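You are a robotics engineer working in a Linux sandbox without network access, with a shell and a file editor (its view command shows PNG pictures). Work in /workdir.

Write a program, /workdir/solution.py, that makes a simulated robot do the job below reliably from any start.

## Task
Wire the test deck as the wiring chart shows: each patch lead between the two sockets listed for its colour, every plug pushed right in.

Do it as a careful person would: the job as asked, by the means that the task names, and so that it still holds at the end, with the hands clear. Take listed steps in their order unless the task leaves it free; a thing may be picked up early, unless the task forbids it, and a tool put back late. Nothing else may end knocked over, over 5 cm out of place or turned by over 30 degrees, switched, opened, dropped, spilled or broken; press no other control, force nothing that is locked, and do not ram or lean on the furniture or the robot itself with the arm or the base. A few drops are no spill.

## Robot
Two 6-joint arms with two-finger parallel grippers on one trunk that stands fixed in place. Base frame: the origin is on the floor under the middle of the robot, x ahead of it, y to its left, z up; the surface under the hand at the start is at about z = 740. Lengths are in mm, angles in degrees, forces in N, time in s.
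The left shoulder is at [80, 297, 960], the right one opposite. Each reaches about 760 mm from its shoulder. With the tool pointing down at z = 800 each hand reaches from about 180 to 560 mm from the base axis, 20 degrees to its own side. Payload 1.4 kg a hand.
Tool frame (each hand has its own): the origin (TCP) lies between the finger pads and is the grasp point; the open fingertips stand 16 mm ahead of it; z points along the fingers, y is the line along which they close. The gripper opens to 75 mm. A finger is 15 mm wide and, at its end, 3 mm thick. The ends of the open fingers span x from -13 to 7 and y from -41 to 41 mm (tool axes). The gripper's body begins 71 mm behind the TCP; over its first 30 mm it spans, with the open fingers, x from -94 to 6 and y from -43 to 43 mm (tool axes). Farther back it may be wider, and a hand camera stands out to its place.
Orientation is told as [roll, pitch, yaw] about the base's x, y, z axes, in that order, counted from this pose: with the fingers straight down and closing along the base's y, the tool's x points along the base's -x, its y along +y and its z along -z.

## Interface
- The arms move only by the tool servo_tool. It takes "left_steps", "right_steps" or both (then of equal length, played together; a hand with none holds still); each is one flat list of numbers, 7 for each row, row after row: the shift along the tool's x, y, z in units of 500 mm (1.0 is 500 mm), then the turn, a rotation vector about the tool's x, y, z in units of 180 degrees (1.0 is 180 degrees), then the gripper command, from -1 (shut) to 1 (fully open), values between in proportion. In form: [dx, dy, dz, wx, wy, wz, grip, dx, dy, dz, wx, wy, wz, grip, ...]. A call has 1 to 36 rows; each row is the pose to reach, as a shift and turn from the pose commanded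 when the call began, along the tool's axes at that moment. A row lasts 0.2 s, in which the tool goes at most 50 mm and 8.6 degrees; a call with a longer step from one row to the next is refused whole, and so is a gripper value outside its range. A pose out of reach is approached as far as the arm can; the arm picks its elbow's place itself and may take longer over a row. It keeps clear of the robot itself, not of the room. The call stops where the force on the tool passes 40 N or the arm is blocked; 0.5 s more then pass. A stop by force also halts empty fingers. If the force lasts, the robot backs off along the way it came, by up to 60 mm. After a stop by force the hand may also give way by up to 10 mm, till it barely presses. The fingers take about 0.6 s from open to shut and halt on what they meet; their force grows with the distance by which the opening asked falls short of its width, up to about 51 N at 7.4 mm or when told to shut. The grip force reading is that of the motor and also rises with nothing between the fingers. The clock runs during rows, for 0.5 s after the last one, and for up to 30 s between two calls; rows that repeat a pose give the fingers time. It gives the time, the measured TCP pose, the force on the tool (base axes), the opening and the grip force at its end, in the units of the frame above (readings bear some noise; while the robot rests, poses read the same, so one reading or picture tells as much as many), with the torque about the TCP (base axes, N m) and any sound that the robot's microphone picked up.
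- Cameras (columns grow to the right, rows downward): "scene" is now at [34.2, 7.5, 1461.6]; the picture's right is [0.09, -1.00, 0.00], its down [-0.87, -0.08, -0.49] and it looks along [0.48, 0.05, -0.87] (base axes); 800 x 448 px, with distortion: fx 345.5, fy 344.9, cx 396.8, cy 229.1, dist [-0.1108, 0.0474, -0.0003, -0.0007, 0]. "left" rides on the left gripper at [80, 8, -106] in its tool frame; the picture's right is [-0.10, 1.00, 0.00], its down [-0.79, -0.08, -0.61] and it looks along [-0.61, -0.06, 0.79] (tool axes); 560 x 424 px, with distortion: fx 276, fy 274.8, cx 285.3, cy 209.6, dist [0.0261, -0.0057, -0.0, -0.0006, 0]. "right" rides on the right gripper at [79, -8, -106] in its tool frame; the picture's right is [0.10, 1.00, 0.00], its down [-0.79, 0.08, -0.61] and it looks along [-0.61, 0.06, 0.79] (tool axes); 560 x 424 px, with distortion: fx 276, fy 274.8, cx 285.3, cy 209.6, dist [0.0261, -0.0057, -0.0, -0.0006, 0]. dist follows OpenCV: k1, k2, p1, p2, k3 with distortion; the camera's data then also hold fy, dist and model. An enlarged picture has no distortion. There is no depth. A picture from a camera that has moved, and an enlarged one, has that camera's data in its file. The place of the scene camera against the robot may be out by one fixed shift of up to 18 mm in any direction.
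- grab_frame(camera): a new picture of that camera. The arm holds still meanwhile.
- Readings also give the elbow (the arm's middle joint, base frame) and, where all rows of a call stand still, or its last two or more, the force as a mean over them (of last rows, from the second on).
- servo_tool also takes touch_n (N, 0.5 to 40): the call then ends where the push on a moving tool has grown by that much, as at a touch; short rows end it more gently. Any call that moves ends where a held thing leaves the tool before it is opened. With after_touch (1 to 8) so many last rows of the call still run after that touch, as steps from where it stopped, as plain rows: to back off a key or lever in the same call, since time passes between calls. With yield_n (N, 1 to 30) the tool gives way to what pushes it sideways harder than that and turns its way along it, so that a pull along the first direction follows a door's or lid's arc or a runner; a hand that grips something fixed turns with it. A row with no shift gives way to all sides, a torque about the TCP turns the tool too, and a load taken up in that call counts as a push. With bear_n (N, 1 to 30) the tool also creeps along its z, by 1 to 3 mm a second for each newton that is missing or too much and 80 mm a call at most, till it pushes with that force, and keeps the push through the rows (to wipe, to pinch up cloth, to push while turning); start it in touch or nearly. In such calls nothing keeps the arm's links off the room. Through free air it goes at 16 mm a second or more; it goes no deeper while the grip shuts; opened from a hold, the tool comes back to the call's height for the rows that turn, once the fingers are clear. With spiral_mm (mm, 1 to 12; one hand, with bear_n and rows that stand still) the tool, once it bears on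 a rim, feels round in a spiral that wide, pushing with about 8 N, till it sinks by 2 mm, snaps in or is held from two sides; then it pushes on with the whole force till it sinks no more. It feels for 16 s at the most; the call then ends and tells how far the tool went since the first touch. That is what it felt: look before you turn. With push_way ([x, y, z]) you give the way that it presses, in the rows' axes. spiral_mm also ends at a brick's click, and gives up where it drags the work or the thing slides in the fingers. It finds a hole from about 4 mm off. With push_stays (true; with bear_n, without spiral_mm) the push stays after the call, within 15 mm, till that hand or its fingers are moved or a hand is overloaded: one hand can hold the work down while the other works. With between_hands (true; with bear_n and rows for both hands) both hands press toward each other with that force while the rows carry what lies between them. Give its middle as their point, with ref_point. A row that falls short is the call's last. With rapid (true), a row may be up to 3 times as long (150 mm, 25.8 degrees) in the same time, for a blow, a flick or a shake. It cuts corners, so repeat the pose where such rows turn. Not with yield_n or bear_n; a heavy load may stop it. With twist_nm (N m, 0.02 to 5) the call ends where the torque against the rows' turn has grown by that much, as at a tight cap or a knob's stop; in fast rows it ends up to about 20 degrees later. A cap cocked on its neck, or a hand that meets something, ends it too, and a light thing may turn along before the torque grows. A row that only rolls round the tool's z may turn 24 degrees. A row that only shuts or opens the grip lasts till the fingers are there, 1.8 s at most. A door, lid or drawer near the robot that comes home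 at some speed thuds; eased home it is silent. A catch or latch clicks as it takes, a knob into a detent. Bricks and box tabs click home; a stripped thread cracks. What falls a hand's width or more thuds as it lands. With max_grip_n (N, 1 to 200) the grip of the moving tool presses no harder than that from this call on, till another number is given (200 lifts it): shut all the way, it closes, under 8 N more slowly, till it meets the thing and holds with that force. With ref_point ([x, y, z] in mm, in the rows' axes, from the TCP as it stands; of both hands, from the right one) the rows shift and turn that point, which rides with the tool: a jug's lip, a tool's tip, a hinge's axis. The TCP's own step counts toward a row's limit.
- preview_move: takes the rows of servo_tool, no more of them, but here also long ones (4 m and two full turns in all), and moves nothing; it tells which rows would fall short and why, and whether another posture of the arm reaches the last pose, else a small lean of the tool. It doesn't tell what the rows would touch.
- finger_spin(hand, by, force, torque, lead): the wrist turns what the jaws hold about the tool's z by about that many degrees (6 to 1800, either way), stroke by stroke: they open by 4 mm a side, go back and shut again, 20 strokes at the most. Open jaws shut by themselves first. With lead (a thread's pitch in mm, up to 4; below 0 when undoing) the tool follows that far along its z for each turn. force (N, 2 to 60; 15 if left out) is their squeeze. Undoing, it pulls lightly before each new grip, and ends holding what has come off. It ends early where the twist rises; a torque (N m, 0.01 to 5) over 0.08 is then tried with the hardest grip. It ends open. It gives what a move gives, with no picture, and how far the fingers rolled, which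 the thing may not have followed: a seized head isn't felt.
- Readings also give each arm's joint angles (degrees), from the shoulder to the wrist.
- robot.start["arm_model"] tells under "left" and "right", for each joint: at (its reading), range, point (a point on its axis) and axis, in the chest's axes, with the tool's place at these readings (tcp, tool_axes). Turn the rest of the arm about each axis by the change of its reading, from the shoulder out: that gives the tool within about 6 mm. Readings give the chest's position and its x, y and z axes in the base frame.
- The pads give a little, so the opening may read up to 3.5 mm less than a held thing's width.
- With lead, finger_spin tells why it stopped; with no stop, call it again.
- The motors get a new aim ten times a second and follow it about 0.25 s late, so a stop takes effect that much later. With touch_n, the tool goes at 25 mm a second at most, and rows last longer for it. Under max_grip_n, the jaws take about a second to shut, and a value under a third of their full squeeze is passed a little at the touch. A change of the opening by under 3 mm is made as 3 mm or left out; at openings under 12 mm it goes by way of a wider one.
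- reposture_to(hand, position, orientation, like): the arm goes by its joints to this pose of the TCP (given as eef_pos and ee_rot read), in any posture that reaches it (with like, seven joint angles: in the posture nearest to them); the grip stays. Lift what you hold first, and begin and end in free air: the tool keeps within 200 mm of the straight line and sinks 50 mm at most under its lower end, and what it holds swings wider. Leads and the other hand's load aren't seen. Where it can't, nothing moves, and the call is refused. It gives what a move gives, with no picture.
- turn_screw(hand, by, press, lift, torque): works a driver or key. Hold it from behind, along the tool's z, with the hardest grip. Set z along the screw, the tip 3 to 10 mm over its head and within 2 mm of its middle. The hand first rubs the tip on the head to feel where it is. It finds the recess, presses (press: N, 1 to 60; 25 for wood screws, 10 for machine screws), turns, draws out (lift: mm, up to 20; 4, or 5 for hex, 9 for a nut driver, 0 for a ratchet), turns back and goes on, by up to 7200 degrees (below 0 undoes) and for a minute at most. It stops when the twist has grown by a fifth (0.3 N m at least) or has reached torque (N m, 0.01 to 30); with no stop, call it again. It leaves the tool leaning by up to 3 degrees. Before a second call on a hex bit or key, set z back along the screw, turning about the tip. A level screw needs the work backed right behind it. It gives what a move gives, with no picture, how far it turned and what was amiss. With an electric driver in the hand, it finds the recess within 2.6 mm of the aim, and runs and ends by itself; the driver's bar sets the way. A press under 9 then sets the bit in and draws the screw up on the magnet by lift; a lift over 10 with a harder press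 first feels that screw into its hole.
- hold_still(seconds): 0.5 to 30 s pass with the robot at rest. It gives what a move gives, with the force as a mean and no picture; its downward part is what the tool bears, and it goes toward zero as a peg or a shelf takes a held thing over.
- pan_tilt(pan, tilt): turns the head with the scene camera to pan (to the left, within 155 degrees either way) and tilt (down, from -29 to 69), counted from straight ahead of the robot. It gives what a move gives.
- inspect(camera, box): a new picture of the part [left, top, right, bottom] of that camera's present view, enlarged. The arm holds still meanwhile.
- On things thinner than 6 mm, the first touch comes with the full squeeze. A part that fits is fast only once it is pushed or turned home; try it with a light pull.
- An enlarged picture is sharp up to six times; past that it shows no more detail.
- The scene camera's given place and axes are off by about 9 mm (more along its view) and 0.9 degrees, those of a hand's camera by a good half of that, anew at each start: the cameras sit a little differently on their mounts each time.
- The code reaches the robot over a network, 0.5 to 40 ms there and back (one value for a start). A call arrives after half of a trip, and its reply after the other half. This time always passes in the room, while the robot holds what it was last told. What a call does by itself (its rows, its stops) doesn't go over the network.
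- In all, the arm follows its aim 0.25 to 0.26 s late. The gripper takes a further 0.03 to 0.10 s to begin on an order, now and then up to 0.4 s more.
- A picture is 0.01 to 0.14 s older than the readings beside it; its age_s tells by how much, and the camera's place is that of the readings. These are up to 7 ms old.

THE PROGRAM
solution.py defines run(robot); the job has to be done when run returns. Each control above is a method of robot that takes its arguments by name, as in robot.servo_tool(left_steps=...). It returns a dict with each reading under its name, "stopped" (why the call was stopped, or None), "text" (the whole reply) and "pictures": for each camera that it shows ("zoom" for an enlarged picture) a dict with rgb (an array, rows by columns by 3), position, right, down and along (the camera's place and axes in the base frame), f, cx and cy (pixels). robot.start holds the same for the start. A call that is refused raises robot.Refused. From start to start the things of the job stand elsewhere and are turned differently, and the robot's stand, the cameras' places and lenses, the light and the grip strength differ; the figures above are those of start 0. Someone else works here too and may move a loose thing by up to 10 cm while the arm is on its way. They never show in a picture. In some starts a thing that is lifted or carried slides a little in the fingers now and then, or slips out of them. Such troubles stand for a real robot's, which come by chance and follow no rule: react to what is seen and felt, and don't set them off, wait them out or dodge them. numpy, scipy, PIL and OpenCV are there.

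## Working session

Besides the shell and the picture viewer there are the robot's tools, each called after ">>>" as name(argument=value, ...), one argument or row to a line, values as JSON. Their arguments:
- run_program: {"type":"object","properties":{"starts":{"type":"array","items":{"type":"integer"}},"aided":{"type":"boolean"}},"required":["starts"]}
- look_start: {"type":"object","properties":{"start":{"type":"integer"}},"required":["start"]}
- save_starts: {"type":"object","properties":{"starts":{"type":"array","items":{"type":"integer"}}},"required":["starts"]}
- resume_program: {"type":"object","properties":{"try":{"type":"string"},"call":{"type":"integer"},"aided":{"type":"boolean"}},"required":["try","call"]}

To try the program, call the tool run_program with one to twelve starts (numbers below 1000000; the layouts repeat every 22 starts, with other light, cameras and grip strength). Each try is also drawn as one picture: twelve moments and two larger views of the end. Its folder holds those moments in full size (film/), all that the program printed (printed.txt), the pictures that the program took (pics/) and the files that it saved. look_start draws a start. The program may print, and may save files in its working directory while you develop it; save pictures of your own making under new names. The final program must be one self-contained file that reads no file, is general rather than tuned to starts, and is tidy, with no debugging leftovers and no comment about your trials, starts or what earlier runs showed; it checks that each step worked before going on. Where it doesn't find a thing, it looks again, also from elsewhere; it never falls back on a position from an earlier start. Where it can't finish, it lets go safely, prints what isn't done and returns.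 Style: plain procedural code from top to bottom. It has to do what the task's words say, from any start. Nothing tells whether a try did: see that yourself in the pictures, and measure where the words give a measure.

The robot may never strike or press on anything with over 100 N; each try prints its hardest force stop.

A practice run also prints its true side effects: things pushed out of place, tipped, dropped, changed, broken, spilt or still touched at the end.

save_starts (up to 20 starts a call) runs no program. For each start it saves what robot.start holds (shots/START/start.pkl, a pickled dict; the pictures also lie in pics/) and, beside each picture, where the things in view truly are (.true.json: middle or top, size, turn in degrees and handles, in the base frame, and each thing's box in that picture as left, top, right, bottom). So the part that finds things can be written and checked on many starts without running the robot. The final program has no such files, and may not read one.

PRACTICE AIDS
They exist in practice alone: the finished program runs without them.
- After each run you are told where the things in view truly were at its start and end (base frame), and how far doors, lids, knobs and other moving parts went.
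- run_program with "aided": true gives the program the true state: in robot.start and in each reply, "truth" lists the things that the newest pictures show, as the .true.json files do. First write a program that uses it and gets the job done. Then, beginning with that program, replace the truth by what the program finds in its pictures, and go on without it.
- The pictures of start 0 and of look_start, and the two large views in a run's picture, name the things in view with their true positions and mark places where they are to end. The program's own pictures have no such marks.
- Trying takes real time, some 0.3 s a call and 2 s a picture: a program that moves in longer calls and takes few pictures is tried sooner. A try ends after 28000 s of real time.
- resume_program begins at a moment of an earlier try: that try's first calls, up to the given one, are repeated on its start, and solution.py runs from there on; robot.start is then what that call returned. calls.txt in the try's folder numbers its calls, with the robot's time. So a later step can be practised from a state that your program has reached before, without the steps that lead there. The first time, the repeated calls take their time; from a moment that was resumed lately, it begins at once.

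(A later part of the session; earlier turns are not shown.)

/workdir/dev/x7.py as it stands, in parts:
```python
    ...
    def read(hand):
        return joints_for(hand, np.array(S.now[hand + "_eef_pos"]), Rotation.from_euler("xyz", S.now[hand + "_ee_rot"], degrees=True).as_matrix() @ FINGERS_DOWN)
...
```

```bash
cd /workdir && cat dev/p_setup.py dev/p_plugs.py dev/p_held.py
```

```text
# ---------------------------------------------------------------- getting to know the place

def rest_pose(hand):
    return np.array([160, 615 * SIDE[hand], 1010]), facing(60 * SIDE[hand], 15)


def scene_views(points, across, down):
    """Enlarged pictures of the scene camera that cover the points, in tiles."""
    camera, reach = as_view(S.scene), S.scene["dist"]
    xy = (project(camera, np.array(points, float)) - camera["centre"]) / camera["f"]
    square = (xy ** 2).sum(1, keepdims=True)
    pixels = camera["centre"] + camera["f"] * xy * (1 + reach[0] * square + reach[1] * square ** 2)
    size = np.ptp(pixels, axis=0) / [across, down]
    half = np.maximum(size / 2 + 5, (size[::-1] / 2 + 5) * [800 / 448, 448 / 800])
    views = []
    for tile in np.ndindex(across, down):
        middle = np.clip(pixels.min(0) + size * np.add(tile, 0.5), half, [800, 448] - half)
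        reply = S.robot.inspect(camera="scene", box=[int(x) for x in (*middle - half, *middle + half)])
        views.append({**as_view(reply["pictures"]["zoom"]), **S.scene_pose})
    return views


def table_views():
    return scene_views([[x, y, TABLE_Z] for x in (160, 800) for y in (-560, 0, 640)], 3, 3)


def deck_view():
    return scene_views(on_deck([[x, y, 0] for x in (-100, 136) for y in (-200, 200)]), 1, 1)[0]


def survey(tilt):
    """Finds the deck and reads the chart with the scene camera; tells whether that worked."""
    S.now = S.robot.pan_tilt(pan=0, tilt=tilt)
    S.scene, S.scene_pose = S.robot.grab_frame(camera="scene")["pictures"]["scene"], {}
    views = table_views()
    deck = find_deck(views)
    if deck is None:
        return False
    S.deck_origin, S.deck_axes = deck
    close = register(deck_view(), socket_pattern(np.min([length(PRINT_GRID - socket) for socket in SOCKETS], 0)), SOCKETS, (7, 3), (20, 3))
    if close is None:
        return False
    S.scene_pose = {"at": close["at"], "axes": close["axes"]}
    views = [{**view, **S.scene_pose} for view in views]
    picture = sample([close], on_deck(PRINT_GRID))[0]
    S.deck_print, S.white["scene"] = grey(picture), np.median(picture[60:-60, 60:-60].reshape(-1, 3), 0)
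    chart = read_chart(views)
    if chart is None:
        return False
    S.wiring, S.chart_corners = chart
    return True


def fingertips(views):
    """The pixels of the open fingers' tips, in pictures of one hand's camera with different things behind them."""
    light = np.max([view["rgb"].max(2) for view in views], 0).astype(np.float32)
    tips = []
    for side in (-1, 1):
        left, top = project(views[0], np.array([6, 39 * side, 16])).astype(int) - 36
        window = cv2.resize(light[top:top + 90, left:left + 72], None, fx=4, fy=4, interpolation=cv2.INTER_CUBIC)
        _, parts, boxes, _ = cv2.connectedComponentsWithStats((window < np.mean(np.percentile(window, (2, 85)))).astype(np.uint8))
        rows, cols = np.nonzero(parts == 1 + boxes[1:, 4].argmax())
        tips.append([left + (cols[rows < rows.min() + 8].mean() - 1.5) / 4, top + (rows.min() - 2) / 4])
    return np.array(tips)


def fit_errors(sightings, tips):
    """Finds the arms' errors, and the base's against the deck, that explain where the hands' cameras were seen to be."""
    def split(x):
        return {"left": x[:18], "right": x[18:36]}, x[36:]

    def misses(x):
        errors, base = split(x)
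        parts = [(errors[hand] - USUAL_ERRORS) / ERROR_SPREAD for hand in SIDE] + [base / [15, 15, 1.5, 1]]
        for hand, joints, nominal, seen in sightings:
            view = placed(nominal, *true_pose(hand, joints, errors[hand], base), errors[hand][12:])
            off = view["at"] - seen["at"] + 140 * (view["axes"][:, 2] - seen["axes"][:, 2])
            parts += [off / 0.7, np.degrees(cv2.Rodrigues(view["axes"].T @ seen["axes"])[0].ravel()) / 0.2]
        for hand, (nominal, pixels) in tips.items():
            view = placed(nominal, np.zeros(3), np.eye(3), errors[hand][12:])
            parts.append((project(view, np.array([[6, -39, 16], [6, 39, 16]])) - pixels).ravel() / 0.4)
        return np.concatenate(parts)

    fit = least_squares(misses, np.concatenate([S.errors["left"], S.errors["right"], S.base]), loss="soft_l1", f_scale=2, max_nfev=12)
    S.errors, S.base = split(fit.x)
    if tips: log("fit", len(sightings), abs(fit.fun[40:]).max(), fit.fun[40:].std(), fit.fun[-8:], "\n", S.errors["left"], "\n", S.errors["right"], S.base)  #DBG


def calibrate():
    """Shows each hand's camera the deck in several postures to learn where the hands truly are; tells whether that worked."""
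    sightings, tips = [], {}
    for hand, side in SIDE.items():
        anchor = np.array([S.deck_origin[0] - 90, side * max(side * S.deck_origin[1] + 70, 40), 0])
        views, colours = [], []
        for x, y, z, heading, lean, roll in [(0, 20, 920, -25, 5, 0), (-10, 40, 870, -60, 0, 0), (30, -60, 900, 20, 20, 0), (30, -20, 900, -20, 20, 25),
                                             (40, 30, 835, -10, 22, 0), (110, -10, 840, -35, 25, 0), (20, -50, 880, -25, 50, 0),
                                             (20, 0, 900, -20, 20, -25), (-30, 70, 950, -30, 0, 0), (70, 20, 960, -30, 30, 0)]:
            goal = anchor + [x, y * side, z], facing(heading * side, lean, roll * side)
            if room(hand, *goal) < 4:
                continue
            with suppress(Setback):
                move({hand: [goal]})
            views.append(tool_view(hand, [0, 0, 560, 424]))
            guess = placed(views[-1], *pose(hand), S.errors[hand][12:])
            seen = register(guess, S.deck_print, MARKS, (12, 6, 3) if colours else (55, 12, 6, 3), (20, 8))
            0 and log("  sight", hand, None if seen is None else (seen["matched"], seen["at"] - guess["at"]))  #DBG
            if seen is not None and seen["matched"] >= (15 if colours else 24):
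                sightings.append((hand, joints_now(hand), views[-1], seen))
                picture, shown = sample([seen], on_deck(level_grid((-80, 110), (-170, 170), 0, 3)))
                light = picture[shown]
                colours.append(np.median(light[light.sum(1) > np.median(light.sum(1))], 0))
                if len(colours) in (1, 3):
                    fit_errors(sightings, {})
        move({hand: [rest_pose(hand)]})
        if len(colours) < 4:
            return False
        S.white[hand], tips[hand] = np.median(colours, 0), (views[0], fingertips(views))
        0 and log("white", (np.array(colours) / S.white[hand]).round(2).tolist())  #DBG
    fit_errors(sightings, tips)
    return True


# ---------------------------------------------------------------- lying plugs

@lru_cache(None)
def plug_zones(heading, step):
    """Averaging weights for the parts of a lying plug in a level_grid picture; heading is the way of its pin."""
    reach = int(45 / step)
    x, y = -np.mgrid[-reach:reach + 1, -reach:reach + 1] * step
    c, s = np.cos(np.radians(heading)), np.sin(np.radians(heading))
    along, aside = c * x + s * y, abs(c * y - s * x)
    limits = {"body": (-12.5, 12.5, 0, 5.5), "flanks": (-12, 12, 8.5, 11), "front": (16, 26, 3.5, 6), "rear": (-26, -16, 5, 8),
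              "pin": (16, 27, 0, 1), "beyond": (33, 42, 0, 2), "cone": (-21, -15, 0, 2), "cord": (-42, -26, 0, 4),
              "fingers": (-20, 10, 9, 20), "core": (-16, 16, 0, 1)}
    zones = {}
    for name, (start, end, inner, outer) in limits.items():
        mask = ramp(along, start - step, start) * ramp(along, end + step, end) * ramp(aside, inner - step, inner) * ramp(aside, outer + step, outer)
        zones[name] = (mask / mask.sum()).astype(np.float32)
    return {**zones, "shape": zones["body"] - zones["flanks"] - 0.4 * zones["front"] - 0.4 * zones["rear"], "line": zones["core"] - zones["flanks"]}


def behind_chart(points):
    """How far the points lie within the chart's outline, were it a solid wedge; below 0 they are clear of it."""
    left, right = S.chart_corners
    along = (left - right) / length(left - right)
    offset = points - right
    deep = offset @ np.cross(along, UP) - 0.25 * offset[..., 2]
    return np.minimum(deep, np.minimum(offset @ along, length(left - right) - offset @ along))


def map_table(views, camera, colour, bounds, step=1.0):
    """Maps of the table within the bounds: where it is free, has the lead's colour, glints, or has anything lying on it."""
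    grid = level_grid(*bounds, TABLE_Z + BODY_RADIUS, step)
    x, y, _ = np.moveaxis(in_deck(grid), -1, 0)
    picture, seen = sample(views, grid)
    picture /= S.white[camera]
    free = seen & ((x < DECK_FRONT) | (x > DECK_REAR) | (abs(y) > DECK_HALF)) & (behind_chart(grid) < 0) & (grid[..., 0] > TABLE_FRONT)
    coarse = np.clip(cv2.resize(picture.mean(2), None, fx=step / 4, fy=step / 4, interpolation=cv2.INTER_AREA) * 120, 1, 255)
    surround = cv2.resize(cv2.medianBlur(coarse.astype(np.uint8), 15), picture.shape[1::-1]) / 120
    share = (colour_share(picture, colour, surround) * seen).astype(np.float32)
    disc = cv2.getStructuringElement(cv2.MORPH_ELLIPSE, (int(3.5 / step) * 2 + 1,) * 2)
    cords = cv2.dilate(cv2.morphologyEx(share, cv2.MORPH_TOPHAT, disc), disc)
    glint = cv2.dilate(ramp(cv2.morphologyEx(picture.min(2), cv2.MORPH_TOPHAT, disc) / surround, 0.1, 0.4), np.ones((3, 3)))
    tint = np.log(cv2.blur(picture, (3, 3)) + 0.05)
    tint -= 0.7 * tint.mean(2, keepdims=True)
    things = ramp(length(tint - np.median(tint[free | ~free.any()], 0)), 0.25, 0.4).astype(np.float32)
    return SimpleNamespace(grid=grid, step=step, free=free, share=share, cords=cords, glint=glint, things=things)


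def find_plugs(table, least=0.56):
    """Lying plugs, the likeliest first: the middle of the body, the way of the pin, and how crowded it is."""
    step = table.step
    reach, play = int(45 / step), int(4 / step)
    maps = [np.pad(m.astype(np.float32), reach + play) for m in (table.share, table.cords, table.glint, table.things)]
    rough = np.array([cv2.filter2D(table.share, -1, plug_zones(heading, step)["shape"]) for heading in range(0, 180, 12)])
    found = []

    def match(row, col, heading):
        window = maps[0][row:row + 2 * (reach + play) + 1, col:col + 2 * (reach + play) + 1]
        down, right, value = peaks(cv2.matchTemplate(window, plug_zones(heading, step)["shape"], cv2.TM_CCORR), 1, 1)[0]
        return value, row + down, col + right, heading

    for row, col, value in peaks(rough.max(0) * table.free, 8, int(14 / step)):
        if value < 0.3:
            break
        value, row, col, axis = max(match(row, col, 12 * rough[:, row, col].argmax() + change) for change in range(-8, 9, 2))
        own, cord, shine, near = (m[row:row + 2 * reach + 1, col:col + 2 * reach + 1] for m in maps)
        for heading in (axis, axis + 180):
            z = plug_zones(heading, step)
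            ends = (z["cord"] * cord + z["cone"] * own + z["pin"] * shine - z["beyond"] * np.maximum(own, cord)).sum()
            found.append(SimpleNamespace(score=value * (1 + ends) / 4, at=table.grid[0, 0] - step * np.array([row - play, col - play, 0]),
                                         way=heading, crowd=(z["fingers"] * near).sum()))
    plugs = []
    for plug in sorted(found, key=lambda plug: -plug.score):
        if all(length(plug.at - other.at) > 16 for other in plugs):
            plugs.append(plug)
    log("   plugs", S.colour, " | ".join("%.2f %d,%d w%d c%.2f" % (p.score, p.at[0], p.at[1], p.way, p.crowd) for p in plugs[:3]))  #DBG
    return [plug for plug in plugs if plug.score > least]


def find_cords(table, least=0.5):
    """Straight pieces of cord, told as plugs are."""
    zones = [plug_zones(heading, table.step) for heading in range(0, 180, 12)]
    lines = np.array([cv2.filter2D(table.share, -1, zone["line"]) for zone in zones])
    crowd = cv2.blur(table.things * (1 - table.cords), (int(36 / table.step),) * 2)
    return [SimpleNamespace(at=table.grid[row, col], way=12 * lines[:, row, col].argmax(), crowd=crowd[row, col])
            for row, col, value in peaks(lines.max(0) * table.free, 10, int(20 / table.step)) if value > least]


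# ---------------------------------------------------------------- the plug in the hand

# A held plug is told by five measures: how far it lies from the PIVOT across itself, along the tool's y and along
# itself, and by its slant (toward the camera) and skew to the fingers.
PIVOT = np.array([-3, 0, 10.5])
FINGER_EDGES = [([6.5, -14], [6.5, 12]), ([4.5, 16], [-3, 16]), ([-6.5, 14], [-22, -2])]


def fit_edges(view, outline, start, searches):
    """The measures for which an outline best follows the view's edges, and how well it does.

    outline(measures, nudge) gives points for many measures at once; each search gives every measure's step and span.
    """
    smooth = cv2.GaussianBlur(np.sqrt(view["rgb"].astype(np.float32) + 4), (0, 0), 1.5)
    down, right = np.gradient(smooth, axis=(0, 1))
    across = np.array([abs(np.cos(angle) * right + np.sin(angle) * down).max(2) for angle in np.arange(8) * np.pi / 8], np.float32)
    edges = np.array([cv2.GaussianBlur(edge, (0, 0), 1.5) for edge in np.sqrt(np.clip(across - 0.7 * np.roll(across, 4, 0), 0, 0.4))])
    for steps, spans in searches:
        trials = start + np.array(list(product(*[np.arange(-span, span + 1e-6, step) for step, span in zip(steps, spans)])))
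        pixels = project(view, outline(trials, 0))
        right, down = np.moveaxis(project(view, outline(trials, 0.05)) - pixels, -1, 0)
        directions = np.round(np.arctan2(right, -down) * 8 / np.pi).astype(int) % 8
        strength = map_coordinates(edges, [directions, pixels[..., 1], pixels[..., 0]], order=1).mean(1)
        start = trials[strength.argmax()]
    S.dots = getattr(S, "dots", [])[-1:] + [pixels[strength.argmax()]]  #DBG
    return start, strength.max()


def plug_axes(plugs):
    """The middles of held plugs' front faces and the ways of their pins, in the tool's frame."""
    across, aside, along, slant, skew = np.transpose(plugs)
    sin, cos, skew = np.sin(np.radians(slant)), np.cos(np.radians(slant)), np.radians(skew)
    fronts = np.stack([across * cos + (BODY_END + along) * sin, aside, (BODY_END + along) * cos - across * sin], -1)
    return PIVOT + fronts, np.stack([sin * np.cos(skew), np.sin(skew), cos * np.cos(skew)], -1)


def fit_plug(view, plug, searches):
    def outline(plugs, nudge):
        fronts, ways = plug_axes(plugs)
        sight = (fronts - view["at"]) / length(fronts - view["at"])[:, None]
        aside = np.cross(ways, sight)
        aside /= length(aside)[:, None]
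        points = ([[along + nudge, side * BODY_RADIUS, 0, 0] for along in np.linspace(-9, -1, 6) for side in (-1, 1)]
                  + [[along + nudge, side * PIN_RADIUS, 0, 0] for along in np.linspace(3, 13, 8) for side in (-1, 1)]
                  + [[0, BODY_RADIUS * np.sin(a), BODY_RADIUS * np.cos(a), 0] for a in np.linspace(-1.1, 1.1, 12) + nudge]
                  + [[PIN_LENGTH - 1.8, 1.8 * np.sin(a), 0, 1.8 * np.cos(a)] for a in np.linspace(-1, 1, 7) + nudge])
        return fronts[:, None] + np.array(points) @ np.stack([ways, aside, np.cross(ways, aside), np.cross(sight, aside)], 1)

    return fit_edges(view, outline, plug, searches)


def fit_side(view):
    """From a side view: the held plug, how well it fits, and by how much the camera truly lies off its reckoned place."""
    def outline(moves, nudge):
        x, z = np.vstack([np.linspace(a, b, 9) + nudge * np.subtract(b, a) / 10 for a, b in FINGER_EDGES]).T
        points = np.column_stack([x, np.full_like(x, 7.5 * np.sign(view["at"][1])), z]) - PIVOT
        turned = Rotation.from_euler("y", moves[:, 2:], degrees=True).as_matrix() @ points.T
        return PIVOT + turned.transpose(0, 2, 1) + moves[:, None, :2] @ [[1, 0, 0], [0, 0, 1]]

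    (x, z, angle), fit = fit_edges(view, outline, np.zeros(3), [((0.6, 0.6, 2.5), (13.2, 13.2, 5)), ((0.2, 0.2, 0.5), (0.8, 0.8, 2.5))])
    back = turn("y", -angle)
    view = {**view, "at": PIVOT + back @ (view["at"] - PIVOT - [x, 0, z]), "axes": back @ view["axes"]}
    plug, quality = fit_plug(view, np.array([1.4, 0, 6, 55, 0]), [((0.7, 1, 0.7, 4, 1), (8.4, 0, 12.6, 72, 0)), ((0.2, 1, 0.2, 1, 1), (1, 0, 1, 5, 0))])
    S.fit = x, z, angle, fit  #DBG
    return plug, min(fit, quality), -np.array([x, 0, z])


def see_from_side(holder):
    """Looks at the held plug with the other hand's camera; gives what fit_side gives."""
    helper, (position, axes) = OTHER[holder], pose(holder)
    other, own = pose(helper)
    x, y, z = (own.T @ (position + axes @ (PIVOT + [11, 0, 7]) - other) - S.mount[helper]["at"]) @ S.mount[helper]["axes"]
    view = look(helper, [int(n) for n in np.tile([285, 210], 2) + 276 / z * np.array([x - 53, y - 40, x + 53, y + 40])])
    view = {**view, "at": axes.T @ (view["at"] - position), "axes": axes.T @ view["axes"]}
    plug, quality, shift = fit_side(view)
    fit_log("side", view, 2, plug[[0, 2, 3]], quality, np.array(S.fit[:3]), S.fit[3])  #DBG
    if quality < 0.3:
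        raise Setback("the plug in the hand couldn't be made out")
    return plug, shift


def see_from_behind(hand, plug):
    """The held plug, refined by the hand's own camera."""
    view = placed(tool_view(hand, [200, 92, 380, 227]), np.zeros(3), np.eye(3), S.errors[hand][12:])
    seen, quality = fit_plug(view, plug, [((1, 0.3, 0.4, 1, 2), (0, 1.8, 6, 0, 6)), ((1, 0.1, 0.1, 1, 1), (0, 0.4, 0.5, 0, 2))])
    fit_log("own", view, 1, seen - plug, quality)  #DBG
    return seen if quality > 0.3 else plug
```

```bash
cd /workdir && cat > dev/names.py <<'EOF'
import ast, builtins, sys, symtable
src = open(sys.argv[1] if len(sys.argv) > 1 else 'solution.py').read()
top = symtable.symtable(src, 'x', 'exec')
defined = {s.get_name() for s in top.get_symbols() if s.is_assigned() or s.is_imported() or s.is_namespace()}
used = set()
def walk(t):
    for s in t.get_symbols():
        if s.is_referenced() and (s.is_global() or t is top):
            used.add(s.get_name())
            if s.get_name() not in defined and not hasattr(builtins, s.get_name()):
                print('UNDEFINED', s.get_name(), 'in', t.get_name())
        if t is not top and t.get_type() == 'function' and s.is_local() and not s.is_referenced() and not s.get_name().startswith(('_', '.')):
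            if not any(s.get_name() in [x.get_name() for x in c.get_symbols() if x.is_free()] for c in allkids(t)):
                print('unused local', s.get_name(), 'in', t.get_name())
    for c in t.get_children(): walk(c)
def allkids(t):
    for c in t.get_children():
        yield c
        yield from allkids(c)
walk(top)
print('unused globals', sorted(defined - used))
attrs = {}
for n in ast.walk(ast.parse(src)):
    if isinstance(n, ast.Attribute) and isinstance(n.value, ast.Name) and n.value.id == 'S':
        attrs.setdefault(n.attr, set()).add(type(n.ctx).__name__)
print({k: v for k, v in attrs.items() if len(v) < 2})
EOF
python3 dev/names.py; nproc; cat dev/p_deck.py dev/p_chart.py
```

```text
unused local printed in read_chart
unused local a in read_chart
unused local p in read_chart
unused local least in find_plugs
unused local least in find_cords
unused local crowd in find_cords
unused local pace in move
unused local origin in move
unused local start in move
unused local origin in shake
unused local start in shake
unused local nudge in outline
unused local takers in plan_pick
unused local finder in plan_pick
unused local across in lay_out
unused local side in lay_out
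unused local centre in turn_by_pin
unused local inward in find_hole
unused local shift in bear
unused local twist in bear
unused local p in held_truth
unused local R in held_truth
unused globals ['LOG', 'held_log', 'load_state', 'run']
{'truth': {'Store'}}
2


# ---------------------------------------------------------------- the deck

PRINT_STEP = 0.5
PRINT_GRID = level_grid((-100, 136), (-196, 196), 0, PRINT_STEP)
MARKS = np.array([socket + [ahead, 0, 0] for socket in SOCKETS for ahead in (0, -19, 22)])


def socket_pattern(radius):
    """A socket's brightness by the distance from its middle: a dark disc with a bright ring."""
    return (np.clip(radius - 6, 0, 1) + 0.5 * np.exp(-(radius - 2.7) ** 2)).astype(np.float32)


def find_deck(views):
    """The deck's origin and axes from its two rows of sockets, or None."""
    grid = level_grid((220, 720), (-420, 450), DECK_Z)
    picture = np.pad(grey(sample(views, grid)[0]), 10, mode="edge")
    score = cv2.matchTemplate(picture, socket_pattern(np.hypot(*np.mgrid[-10:11, -10:11])), cv2.TM_CCOEFF_NORMED)
    spots = np.array([grid[row, col] for row, col, _ in peaks(score, 40, 15)])
    hits, seen = np.zeros(16, bool), None
    for first in spots:
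        for span in first - spots:
            apart = round(length(span) / 44)
            if not 3 <= apart <= 7 or span[1] < 1.2 * abs(span[0]):
                continue
            axes = turn("z", bearing(span) - 90) * length(span) / (44 * apart)
            for n in (0, 8):
                gaps = length((first + (SOCKETS - SOCKETS[n]) @ axes.T)[:, None] - spots)
                if (gaps.min(1) < 5).sum() > hits.sum():
                    hits, seen = gaps.min(1) < 5, spots[gaps.argmin(1)]
    if hits.sum() < 13:
        return None
    fit = least_squares(lambda p: (SOCKETS[hits] @ turn("z", p[2]).T + [p[0], p[1], DECK_Z] - seen[hits]).ravel(), [*seen[hits].mean(0)[:2], 0])
    return np.array([*fit.x[:2], DECK_Z]), turn("z", fit.x[2])


def register(view, pattern, marks, searches, slack):
    """The view with its pose corrected so that the pattern's marks fall where it shows them, or None.

    searches are the distances within which the marks are sought, pass by pass; slack is how far the pose may be off.
    """
    start, change, about = view, np.zeros(6), view["at"] + 140 * view["axes"][:, 2]

    def changed(c):
        return {**start, "at": about + spin(c[3:]) @ (start["at"] - about) + c[:3], "axes": spin(c[3:]) @ start["axes"]}

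    for search in searches:
        rough = search > 15
        pad, half = int(search / PRINT_STEP), int((21 if rough else 10) / PRINT_STEP)
        grid = level_grid((-100 - search, 136 + search), (-196 - search, 196 + search), 0, PRINT_STEP)
        picture, seen = sample([view], on_deck(grid))
        picture, points, pixels = grey(picture), [], []
        for mark in SOCKETS if rough else marks:
            row, col = np.round((PRINT_GRID[0, 0, :2] - mark[:2]) / PRINT_STEP).astype(int) - half
            if seen[row + pad:row + pad + 2 * half, col + pad:col + pad + 2 * half].mean() < (0.5 if rough else 0.98):
                continue
            place, value = summit(cv2.matchTemplate(picture[row:row + 2 * (half + pad), col:col + 2 * (half + pad)],
                                                    pattern[row:row + 2 * half, col:col + 2 * half], cv2.TM_CCOEFF_NORMED))
            if value > (0.5 if rough else 0.7):
                points.append(on_deck(mark))
                pixels.append(project(view, on_deck(mark - np.append((place - pad) * PRINT_STEP, 0))))
        if len(points) < 4:
            return None
        points, pixels = np.array(points), np.array(pixels)

        def misses(c):
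            return (onto_level(changed(c), pixels, DECK_Z) - points)[:, :2]

        if rough:
            shifts = misses(change)
            change[:2] -= shifts[(length(shifts[:, None] - shifts) < 16).sum(1).argmax()]
        change = least_squares(lambda c: np.append(np.arcsinh(misses(c) / (search / 12)), c / np.repeat(slack, 3)), change, loss="soft_l1").x
        view = changed(change)
    matched = (length(misses(change)) < 1).sum()
    return {**view, "matched": matched} if matched >= 4 else None


# ---------------------------------------------------------------- colours and the chart

# Each colour's hue, the hues that it spans to either side, and its least saturation.
HUES = {"red": (0, 14, 0.3), "orange": (25, 11, 0.45), "yellow": (49, 12, 0.4), "green": (138, 35, 0.25),
        "blue": (220, 20, 0.42), "purple": (278, 30, 0.22)}
COLOURS = list(HUES) + ["white", "black"]


def colour_share(rgb, colour, surround):
    """How much each pixel of a white-balanced picture looks like that colour; surround is the ground's brightness."""
    hue, _, top = np.moveaxis(cv2.cvtColor(rgb.astype(np.float32), cv2.COLOR_RGB2HSV), -1, 0)
    strength = (top - rgb.min(2)) / (top + 0.04)
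    if colour == "white":
        return ramp(rgb.min(2) / surround, 1.05, 1.35) * ramp(strength, 0.35, 0.2)
    if colour == "black":
        return ramp(top / surround, 0.7, 0.45) * ramp(strength, 0.35, 0.2)
    middle, width, least = HUES[colour]
    return ramp(abs((hue - middle + 180) % 360 - 180), 1.3 * width, 0.7 * width) * ramp(strength, least - 0.06, least + 0.1)


def number_shape(ink):
    """A printed number, cut to its bounds and brought to a standard size, with its width over its height."""
    _, parts, boxes, _ = cv2.connectedComponentsWithStats((ink > 0.5).astype(np.uint8))
    digits = np.isin(parts, [n for n, box in enumerate(boxes) if n and box[3] > 28 and box[2] > 8])
    if not digits.any():
        return np.zeros(576), 1.0
    x, y, width, height = cv2.boundingRect(digits.astype(np.uint8))
    shape = cv2.GaussianBlur(cv2.resize(ink[y:y + height, x:x + width], (24, 24), interpolation=cv2.INTER_AREA), (0, 0), 1).ravel()
    shape -= shape.mean()
    return shape / (length(shape) + 1e-6), width / height


def ink_of(picture):
    light = picture.mean(2)
    return ramp(light, np.percentile(light, 80), np.percentile(light, 3)).astype(np.float32)


def find_swatches(picture):
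    """The middles of the legend's eight colour fields, upper row first, in a picture of 2 pixels a mm."""
    low = cv2.GaussianBlur(picture.min(2), (0, 0), 0.7)
    paper = cv2.morphologyEx(low, cv2.MORPH_CLOSE, np.ones((61, 61)))
    for level in (0.85, 0.9, 0.8, 0.75, 0.7):
        outlines, _ = cv2.findContours((low < level * paper).astype(np.uint8), cv2.RETR_LIST, cv2.CHAIN_APPROX_SIMPLE)
        found = []
        for outline in outlines:
            middle, sides, _ = cv2.minAreaRect(outline)
            _, _, width, height = cv2.boundingRect(outline)
            boxlike = cv2.contourArea(outline) > 0.85 * sides[0] * sides[1]
            if boxlike and 30 < width < 60 and 50 < height < 85 and all(np.hypot(*np.subtract(middle, m)) > 20 for m in found):
                found.append(middle)
        if len(found) == 8:
            found = np.array(found)
            slope = np.linalg.svd(found - found.mean(0))[2][0]
            rows = found[np.argsort(found[:, 1] - found[:, 0] * slope[1] / slope[0])].reshape(2, 4, 2)
            return np.vstack([row[np.argsort(row[:, 0])] for row in rows])
    return None


def read_chart(views):
    """Each colour's two sockets (counted from 0) and the chart's two lower corners, or None."""
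    rise, across = np.meshgrid(np.arange(170, -70, -0.5), np.arange(300, -300, -0.5), indexing="ij")
    grid = on_deck(np.dstack([190 + 0.34 * rise, across, 0.94 * rise - 32]))
    picture, _ = sample(views, grid)
    swatches = find_swatches(picture)
    if swatches is None:
        return None
    cells = np.array([[90 + 288 * (n % 4), 90 + 117 * (n // 4)] for n in range(8)], float)
    square = cv2.findHomography(swatches, cells)[0]
    legend = cv2.warpPerspective(picture, square, (1230, 300))
    legend /= np.median(legend.reshape(-1, 3), 0)
    shades, numbers = [], []
    for x, y in cells.astype(int):
        shades.append(np.median(legend[y - 25:y + 25, x - 15:x + 15].reshape(-1, 3), 0))
        ink = ink_of(legend[y - 10:y + 54, x + 36:x + 246])
        boxes = cv2.connectedComponentsWithStats((ink > 0.5).astype(np.uint8))[2]
        dashes = [box for box in boxes[1:] if box[3] < 16 and box[2] > 7 and 18 < box[1] < 45]
        if not dashes:
            return None
        numbers += [number_shape(half) for half in np.hsplit(ink, [dashes[0][0] + dashes[0][2] // 2])]
    printed = [number_shape(ink_of(sample(views, on_deck(socket + level_grid((-28, -10), (-13, 13), 0, 1 / 3)))[0])) for socket in SOCKETS]
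    likeness = np.array([[a @ b - 0.3 * abs(np.log(p / q)) for b, q in printed] for a, p in numbers])
    rows, sockets = linear_sum_assignment(-likeness)
    fits = np.array([colour_share(np.array([shades]), colour, 0.7)[0] for colour in COLOURS])
    _, fields = linear_sum_assignment(-fits)
    log('chart', likeness[rows, sockets].min(), (likeness.argmax(1) == sockets).all(), fits[range(8), fields].min())  #DBG
    if likeness[rows, sockets].min() < 0.5:
        return None
    ends = cv2.perspectiveTransform(np.array([[[20.0, 280], [1230, 280]]]), np.linalg.inv(square))[0]
    on_plane = np.array([grid[0, 0] + (grid[0, 1] - grid[0, 0]) * u + (grid[1, 0] - grid[0, 0]) * v for u, v in ends])
    corners = onto_level(views[0], project(views[0], on_plane), TABLE_Z)
    return {colour: tuple(sockets[2 * n:2 * n + 2]) for colour, n in zip(COLOURS, fields)}, corners
```

>>> run_program(
  starts=[34,35,36,37,38,39],
  aided=true,
)

```text
start 34: the program crashed; ended at 207 s after 141 calls; force stops 0; side effects: none; picture: runs/027_start34/film.png
truly, at the start (base frame, mm): blue patch lead middle [482.0, 497.0, 750.0]; blue banana plug middle [389.0, 464.0, 746.0], turned -52.0 degrees; blue banana plug middle [420.0, 423.0, 746.0], turned -52.0 degrees; red patch lead middle [421.0, 404.0, 743.0]; red banana plug middle [323.0, 389.0, 746.0], turned -66.0 degrees; red banana plug middle [344.0, 341.0, 746.0], turned -66.0 degrees; white patch lead middle [477.0, -209.0, 743.0]; white banana plug middle [383.0, -178.0, 746.0], turned -93.0 degrees; white banana plug middle [380.0, -229.0, 746.0], turned -93.0 degrees; yellow patch lead middle [369.0, -291.0, 743.0]; yellow banana plug middle [292.0, -227.0, 746.0], turned -114.0 degrees; yellow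 banana plug middle [271.0, -274.0, 746.0], turned -114.0 degrees; purple patch lead middle [704.0, 388.0, 743.0]; purple banana plug middle [618.0, 438.0, 746.0], turned -105.0 degrees; purple banana plug middle [604.0, 388.0, 746.0], turned -105.0 degrees; black patch lead middle [639.0, 306.0, 743.0]
truly, at the end (base frame, mm): blue patch lead middle [482.0, 497.0, 750.0]; blue banana plug middle [389.0, 464.0, 746.0], turned -52.0 degrees; blue banana plug middle [420.0, 423.0, 746.0], turned -52.0 degrees; red patch lead middle [421.0, 404.0, 743.0]; red banana plug middle [323.0, 389.0, 746.0], turned -66.0 degrees; red banana plug middle [344.0, 341.0, 746.0], turned -66.0 degrees; white patch lead middle [477.0, -209.0, 743.0]; white banana plug middle [383.0, -178.0, 746.0], turned -93.0 degrees; white banana plug middle [380.0, -229.0, 746.0], turned -93.0 degrees; yellow patch lead middle [369.0, -291.0, 743.0]; yellow banana plug middle [292.0, -227.0, 746.0], turned -114.0 degrees; yellow banana plug middle [271.0, -274.0, 746.0], turned -114.0 degrees; purple patch lead middle [405.0, 52.0, 780.0]; purple banana plug middle [264.0, -12.0, 748.0], turned 143.0 degrees; purple banana plug middle [475.0, 87.0, 781.0], turned -131.0 degrees; black patch lead middle [639.0, 306.0, 743.0]
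Traceback (most recent call last):
  File "solution.py", line 1405, in run
    wire(colour)
    ~~~~^^^^^^^^
  File "solution.py", line 1291, in wire
    save_state("st_%s_%d" % (colour, S.robot.n))  #DBG
    ~~~~~~~~~~^^^^^^^^^^^^^^^^^^^^^^^^^^^^^^^^^^
  File "solution.py", line 1345, in save_state
    dump(name, {**{k: v for k, v in vars(S).items() if k not in ("robot", "now")}, "n": S.robot.n})
    ~~~~^^^^^^^^^^^^^^^^^^^^^^^^^^^^^^^^^^^^^^^^^^^^^^^^^^^^^^^^^^^^^^^^^^^^^^^^^^^^^^^^^^^^^^^^^^^
  File "solution.py", line 1343, in dump
    pickle.dump(thing, open("%s.pkl" % name, "wb"))
    ~~~~~~~~~~~^^^^^^^^^^^^^^^^^^^^^^^^^^^^^^^^^^^^
_pickle.PicklingError: Can't pickle <function find_plugs at 0x7fa407c5cd60>: import of module '<run_path>' failed

start 35: the program crashed; ended at 691 s after 384 calls; force stops 0; side effects: none; picture: runs/027_start35/film.png
truly, at the start (base frame, mm): blue patch lead middle [448.0, 320.0, 743.0]; blue banana plug middle [361.0, 368.0, 746.0], turned -104.0 degrees; blue banana plug middle [348.0, 318.0, 746.0], turned -104.0 degrees; red patch lead middle [352.0, 172.0, 743.0]; red banana plug middle [277.0, 145.0, 746.0], turned -79.0 degrees; red banana plug middle [286.0, 94.0, 746.0], turned -79.0 degrees; white patch lead middle [497.0, -329.0, 743.0]; white banana plug middle [413.0, -276.0, 746.0], turned -107.0 degrees; white banana plug middle [397.0, -326.0, 746.0], turned -107.0 degrees; yellow patch lead middle [381.0, -340.0, 743.0]; yellow banana plug middle [288.0, -296.0, 746.0], turned -75.0 degrees; yellow banana plug middle [302.0, -346.0, 746.0], turned -75.0 degrees; purple patch lead middle [711.0, 273.0, 744.0]; purple banana plug middle [615.0, 300.0, 746.0], turned -89.0 degrees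; purple banana plug middle [615.0, 246.0, 746.0], turned -90.0 degrees; black patch lead middle [633.0, 229.0, 743.0]
truly, at the end (base frame, mm): blue patch lead middle [448.0, 320.0, 743.0]; blue banana plug middle [361.0, 368.0, 746.0], turned -104.0 degrees; blue banana plug middle [348.0, 318.0, 746.0], turned -104.0 degrees; red patch lead middle [319.0, 94.0, 777.0]; red banana plug middle [375.0, 31.0, 781.0], turned -68.0 degrees; red banana plug middle [262.0, 139.0, 746.0], turned -154.0 degrees; white patch lead middle [497.0, -329.0, 743.0]; white banana plug middle [413.0, -276.0, 746.0], turned -108.0 degrees; white banana plug middle [397.0, -326.0, 746.0], turned -107.0 degrees; yellow patch lead middle [380.0, -342.0, 743.0]; yellow banana plug middle [288.0, -298.0, 746.0], turned -78.0 degrees; yellow banana plug middle [301.0, -345.0, 746.0], turned -75.0 degrees; purple patch lead middle [501.0, -93.0, 822.0]; purple banana plug middle [475.0, -13.0, 781.0], turned -81.0 degrees; purple banana plug middle [475.0, -145.0, 781.0], turned -120.0 degrees; black patch lead middle [632.0, 231.0, 743.0]
Traceback (most recent call last):
  File "solution.py", line 1405, in run
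    wire(colour)
    ~~~~^^^^^^^^
  File "solution.py", line 1291, in wire
    save_state("st_%s_%d" % (colour, S.robot.n))  #DBG
    ~~~~~~~~~~^^^^^^^^^^^^^^^^^^^^^^^^^^^^^^^^^^
  File "solution.py", line 1345, in save_state
    dump(name, {**{k: v for k, v in vars(S).items() if k not in ("robot", "now")}, "n": S.robot.n})
    ~~~~^^^^^^^^^^^^^^^^^^^^^^^^^^^^^^^^^^^^^^^^^^^^^^^^^^^^^^^^^^^^^^^^^^^^^^^^^^^^^^^^^^^^^^^^^^^
  File "solution.py", line 1343, in dump
    pickle.dump(thing, open("%s.pkl" % name, "wb"))
    ~~~~~~~~~~~^^^^^^^^^^^^^^^^^^^^^^^^^^^^^^^^^^^^
_pickle.PicklingError: Can't pickle <function find_plugs at 0x7fef10324d60>: import of module '<run_path>' failed

start 36: the program crashed; ended at 194 s after 133 calls; force stops 0; side effects: none; picture: runs/027_start36/film.png
truly, at the start (base frame, mm): blue patch lead middle [404.0, 392.0, 743.0]; blue banana plug middle [305.0, 398.0, 746.0], turned -79.0 degrees; blue banana plug middle [315.0, 348.0, 746.0], turned -79.0 degrees; red patch lead middle [534.0, 345.0, 743.0]; red banana plug middle [437.0, 325.0, 746.0], turned -63.0 degrees; red banana plug middle [460.0, 279.0, 746.0], turned -65.0 degrees; white patch lead middle [484.0, -265.0, 743.0]; white banana plug middle [403.0, -244.0, 746.0], turned -99.0 degrees; white banana plug middle [394.0, -295.0, 746.0], turned -99.0 degrees; yellow patch lead middle [375.0, -336.0, 743.0]; yellow banana plug middle [275.0, -330.0, 746.0], turned -76.0 degrees; yellow banana plug middle [287.0, -380.0, 746.0], turned -76.0 degrees; purple patch lead middle [658.0, 399.0, 743.0]; purple banana plug middle [565.0, 432.0, 746.0], turned -93.0 degrees; purple banana plug middle [560.0, 365.0, 746.0], turned -84.0 degrees; black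 patch lead middle [626.0, 275.0, 743.0]
truly, at the end (base frame, mm): blue patch lead middle [404.0, 392.0, 743.0]; blue banana plug middle [305.0, 398.0, 746.0], turned -79.0 degrees; blue banana plug middle [315.0, 348.0, 746.0], turned -79.0 degrees; red patch lead middle [534.0, 345.0, 743.0]; red banana plug middle [437.0, 325.0, 746.0], turned -63.0 degrees; red banana plug middle [460.0, 279.0, 746.0], turned -65.0 degrees; white patch lead middle [484.0, -265.0, 743.0]; white banana plug middle [403.0, -244.0, 746.0], turned -99.0 degrees; white banana plug middle [394.0, -295.0, 746.0], turned -99.0 degrees; yellow patch lead middle [375.0, -336.0, 743.0]; yellow banana plug middle [275.0, -330.0, 746.0], turned -76.0 degrees; yellow banana plug middle [287.0, -380.0, 746.0], turned -76.0 degrees; purple patch lead middle [443.0, 3.0, 787.0]; purple banana plug middle [304.0, -35.0, 753.0], turned 110.0 degrees; purple banana plug middle [475.0, 37.0, 781.0], turned -104.0 degrees; black patch lead middle [626.0, 275.0, 743.0]
Traceback (most recent call last):
  File "solution.py", line 1405, in run
    wire(colour)
    ~~~~^^^^^^^^
  File "solution.py", line 1291, in wire
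    save_state("st_%s_%d" % (colour, S.robot.n))  #DBG
    ~~~~~~~~~~^^^^^^^^^^^^^^^^^^^^^^^^^^^^^^^^^^
  File "solution.py", line 1345, in save_state
    dump(name, {**{k: v for k, v in vars(S).items() if k not in ("robot", "now")}, "n": S.robot.n})
    ~~~~^^^^^^^^^^^^^^^^^^^^^^^^^^^^^^^^^^^^^^^^^^^^^^^^^^^^^^^^^^^^^^^^^^^^^^^^^^^^^^^^^^^^^^^^^^^
  File "solution.py", line 1343, in dump
    pickle.dump(thing, open("%s.pkl" % name, "wb"))
    ~~~~~~~~~~~^^^^^^^^^^^^^^^^^^^^^^^^^^^^^^^^^^^^
_pickle.PicklingError: Can't pickle <function find_plugs at 0x7efd0f804d60>: import of module '<run_path>' failed

start 37: the program crashed; ended at 610 s after 351 calls; force stops 0; side effects: none; picture: runs/027_start37/film.png
truly, at the start (base frame, mm): blue patch lead middle [334.0, 343.0, 743.0]; blue banana plug middle [240.0, 375.0, 746.0], turned -94.0 degrees; blue banana plug middle [236.0, 324.0, 746.0], turned -94.0 degrees; red patch lead middle [350.0, 216.0, 743.0]; red banana plug middle [264.0, 265.0, 746.0], turned -104.0 degrees; red banana plug middle [251.0, 215.0, 746.0], turned -104.0 degrees; white patch lead middle [430.0, -316.0, 742.0]; white banana plug middle [360.0, -310.0, 746.0], turned -81.0 degrees; white banana plug middle [368.0, -361.0, 746.0], turned -81.0 degrees; yellow patch lead middle [375.0, -444.0, 743.0]; yellow banana plug middle [286.0, -399.0, 746.0], turned -102.0 degrees; yellow banana plug middle [275.0, -449.0, 746.0], turned -102.0 degrees; purple patch lead middle [678.0, 280.0, 743.0]; purple banana plug middle [607.0, 349.0, 746.0], turned -119.0 degrees; purple banana plug middle [581.0, 304.0, 746.0], turned -119.0 degrees; black patch lead middle [570.0, 185.0, 743.0]
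truly, at the end (base frame, mm): blue patch lead middle [334.0, 343.0, 743.0]; blue banana plug middle [240.0, 375.0, 746.0], turned -94.0 degrees; blue banana plug middle [236.0, 324.0, 746.0], turned -94.0 degrees; red patch lead middle [313.0, -14.0, 777.0]; red banana plug middle [229.0, 74.0, 749.0], turned -119.0 degrees; red banana plug middle [243.0, -69.0, 753.0], turned -67.0 degrees; white patch lead middle [430.0, -316.0, 742.0]; white banana plug middle [360.0, -310.0, 746.0], turned -81.0 degrees; white banana plug middle [368.0, -361.0, 746.0], turned -81.0 degrees; yellow patch lead middle [375.0, -444.0, 743.0]; yellow banana plug middle [286.0, -399.0, 746.0], turned -102.0 degrees; yellow banana plug middle [275.0, -449.0, 746.0], turned -102.0 degrees; purple patch lead middle [426.0, -109.0, 806.0]; purple banana plug middle [425.0, -145.0, 781.0], turned -122.0 degrees; purple banana plug middle [425.0, -13.0, 781.0], turned 25.0 degrees; black patch lead middle [570.0, 185.0, 743.0]
Traceback (most recent call last):
  File "solution.py", line 1405, in run
    wire(colour)
    ~~~~^^^^^^^^
  File "solution.py", line 1291, in wire
    save_state("st_%s_%d" % (colour, S.robot.n))  #DBG
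    ~~~~~~~~~~^^^^^^^^^^^^^^^^^^^^^^^^^^^^^^^^^^
  File "solution.py", line 1345, in save_state
    dump(name, {**{k: v for k, v in vars(S).items() if k not in ("robot", "now")}, "n": S.robot.n})
    ~~~~^^^^^^^^^^^^^^^^^^^^^^^^^^^^^^^^^^^^^^^^^^^^^^^^^^^^^^^^^^^^^^^^^^^^^^^^^^^^^^^^^^^^^^^^^^^
  File "solution.py", line 1343, in dump
    pickle.dump(thing, open("%s.pkl" % name, "wb"))
    ~~~~~~~~~~~^^^^^^^^^^^^^^^^^^^^^^^^^^^^^^^^^^^^
_pickle.PicklingError: Can't pickle <function find_plugs at 0x7f1ad5ed0d60>: import of module '<run_path>' failed

start 38: the program crashed; ended at 382 s after 227 calls; force stops 0; side effects: none; picture: runs/027_start38/film.png
truly, at the start (base frame, mm): blue patch lead middle [437.0, 231.0, 743.0]; blue banana plug middle [367.0, 302.0, 746.0], turned -120.0 degrees; blue banana plug middle [341.0, 257.0, 746.0], turned -120.0 degrees; red patch lead middle [399.0, 169.0, 742.0]; red banana plug middle [314.0, 214.0, 746.0], turned -84.0 degrees; red banana plug middle [320.0, 163.0, 746.0], turned -84.0 degrees; white patch lead middle [385.0, -358.0, 743.0]; white banana plug middle [310.0, -332.0, 746.0], turned -112.0 degrees; white banana plug middle [291.0, -380.0, 746.0], turned -112.0 degrees; yellow patch lead middle [471.0, -383.0, 743.0]; yellow banana plug middle [377.0, -349.0, 746.0], turned -94.0 degrees; yellow banana plug middle [373.0, -401.0, 746.0], turned -94.0 degrees; purple patch lead middle [574.0, 330.0, 743.0]; purple banana plug middle [479.0, 304.0, 746.0], turned -60.0 degrees; purple banana plug middle [505.0, 259.0, 746.0], turned -60.0 degrees; black patch lead middle [558.0, 158.0, 743.0]
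truly, at the end (base frame, mm): blue patch lead middle [437.0, 231.0, 743.0]; blue banana plug middle [367.0, 302.0, 746.0], turned -120.0 degrees; blue banana plug middle [341.0, 257.0, 746.0], turned -120.0 degrees; red patch lead middle [399.0, 169.0, 742.0]; red banana plug middle [314.0, 214.0, 746.0], turned -84.0 degrees; red banana plug middle [320.0, 164.0, 746.0], turned -86.0 degrees; white patch lead middle [385.0, -358.0, 743.0]; white banana plug middle [310.0, -332.0, 746.0], turned -112.0 degrees; white banana plug middle [291.0, -380.0, 746.0], turned -113.0 degrees; yellow patch lead middle [471.0, -383.0, 743.0]; yellow banana plug middle [377.0, -349.0, 746.0], turned -94.0 degrees; yellow banana plug middle [373.0, -401.0, 746.0], turned -94.0 degrees; purple patch lead middle [376.0, -225.0, 788.0]; purple banana plug middle [425.0, -195.0, 781.0], turned -149.0 degrees; purple banana plug middle [249.0, -188.0, 748.0], turned 5.0 degrees; black patch lead middle [558.0, 158.0, 743.0]
Traceback (most recent call last):
  File "solution.py", line 1405, in run
    wire(colour)
    ~~~~^^^^^^^^
  File "solution.py", line 1291, in wire
    save_state("st_%s_%d" % (colour, S.robot.n))  #DBG
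    ~~~~~~~~~~^^^^^^^^^^^^^^^^^^^^^^^^^^^^^^^^^^
  File "solution.py", line 1345, in save_state
    dump(name, {**{k: v for k, v in vars(S).items() if k not in ("robot", "now")}, "n": S.robot.n})
    ~~~~^^^^^^^^^^^^^^^^^^^^^^^^^^^^^^^^^^^^^^^^^^^^^^^^^^^^^^^^^^^^^^^^^^^^^^^^^^^^^^^^^^^^^^^^^^^
  File "solution.py", line 1343, in dump
    pickle.dump(thing, open("%s.pkl" % name, "wb"))
    ~~~~~~~~~~~^^^^^^^^^^^^^^^^^^^^^^^^^^^^^^^^^^^^
_pickle.PicklingError: Can't pickle <function find_plugs at 0x7f8db67d0d60>: import of module '<run_path>' failed

start 39: the program ran to its end; ended at 2464 s after 1423 calls; force stops 0; side effects: none; picture: runs/027_start39/film.png
truly, at the start (base frame, mm): blue patch lead middle [453.0, 465.0, 743.0]; blue banana plug middle [354.0, 471.0, 746.0], turned -79.0 degrees; blue banana plug middle [364.0, 420.0, 746.0], turned -79.0 degrees; red patch lead middle [363.0, 284.0, 743.0]; red banana plug middle [275.0, 265.0, 746.0], turned -76.0 degrees; red banana plug middle [287.0, 215.0, 746.0], turned -76.0 degrees; white patch lead middle [491.0, -290.0, 743.0]; white banana plug middle [399.0, -252.0, 746.0], turned -98.0 degrees; white banana plug middle [392.0, -303.0, 746.0], turned -98.0 degrees; yellow patch lead middle [386.0, -163.0, 743.0]; yellow banana plug middle [288.0, -176.0, 746.0], turned -61.0 degrees; yellow banana plug middle [313.0, -221.0, 746.0], turned -61.0 degrees; purple patch lead middle [662.0, 440.0, 743.0]; purple banana plug middle [582.0, 499.0, 746.0], turned -112.0 degrees; purple banana plug middle [563.0, 451.0, 746.0], turned -112.0 degrees; black patch lead middle [726.0, 329.0, 743.0]
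truly, at the end (base frame, mm): blue patch lead middle [449.0, -117.0, 790.0]; blue banana plug middle [375.0, -89.0, 781.0], turned 51.0 degrees; blue banana plug middle [475.0, -89.0, 781.0], turned 4.0 degrees; red patch lead middle [432.0, 180.0, 799.0]; red banana plug middle [375.0, 131.0, 781.0], turned -75.0 degrees; red banana plug middle [475.0, 175.0, 781.0], turned 41.0 degrees; white patch lead middle [465.0, 154.0, 803.0]; white banana plug middle [475.0, 131.0, 781.0], turned -176.0 degrees; white banana plug middle [375.0, 175.0, 781.0], turned -81.0 degrees; yellow patch lead middle [471.0, 1.0, 826.0]; yellow banana plug middle [375.0, -1.0, 781.0], turned -45.0 degrees; yellow banana plug middle [475.0, 43.0, 781.0], turned 111.0 degrees; purple patch lead middle [494.0, 32.0, 804.0]; purple banana plug middle [475.0, -45.0, 781.0], turned -170.0 degrees; purple banana plug middle [475.0, 87.0, 781.0], turned -110.0 degrees; black patch lead middle [444.0, 246.0, 790.0]
Not done: the green lead isn't in socket 6.
```

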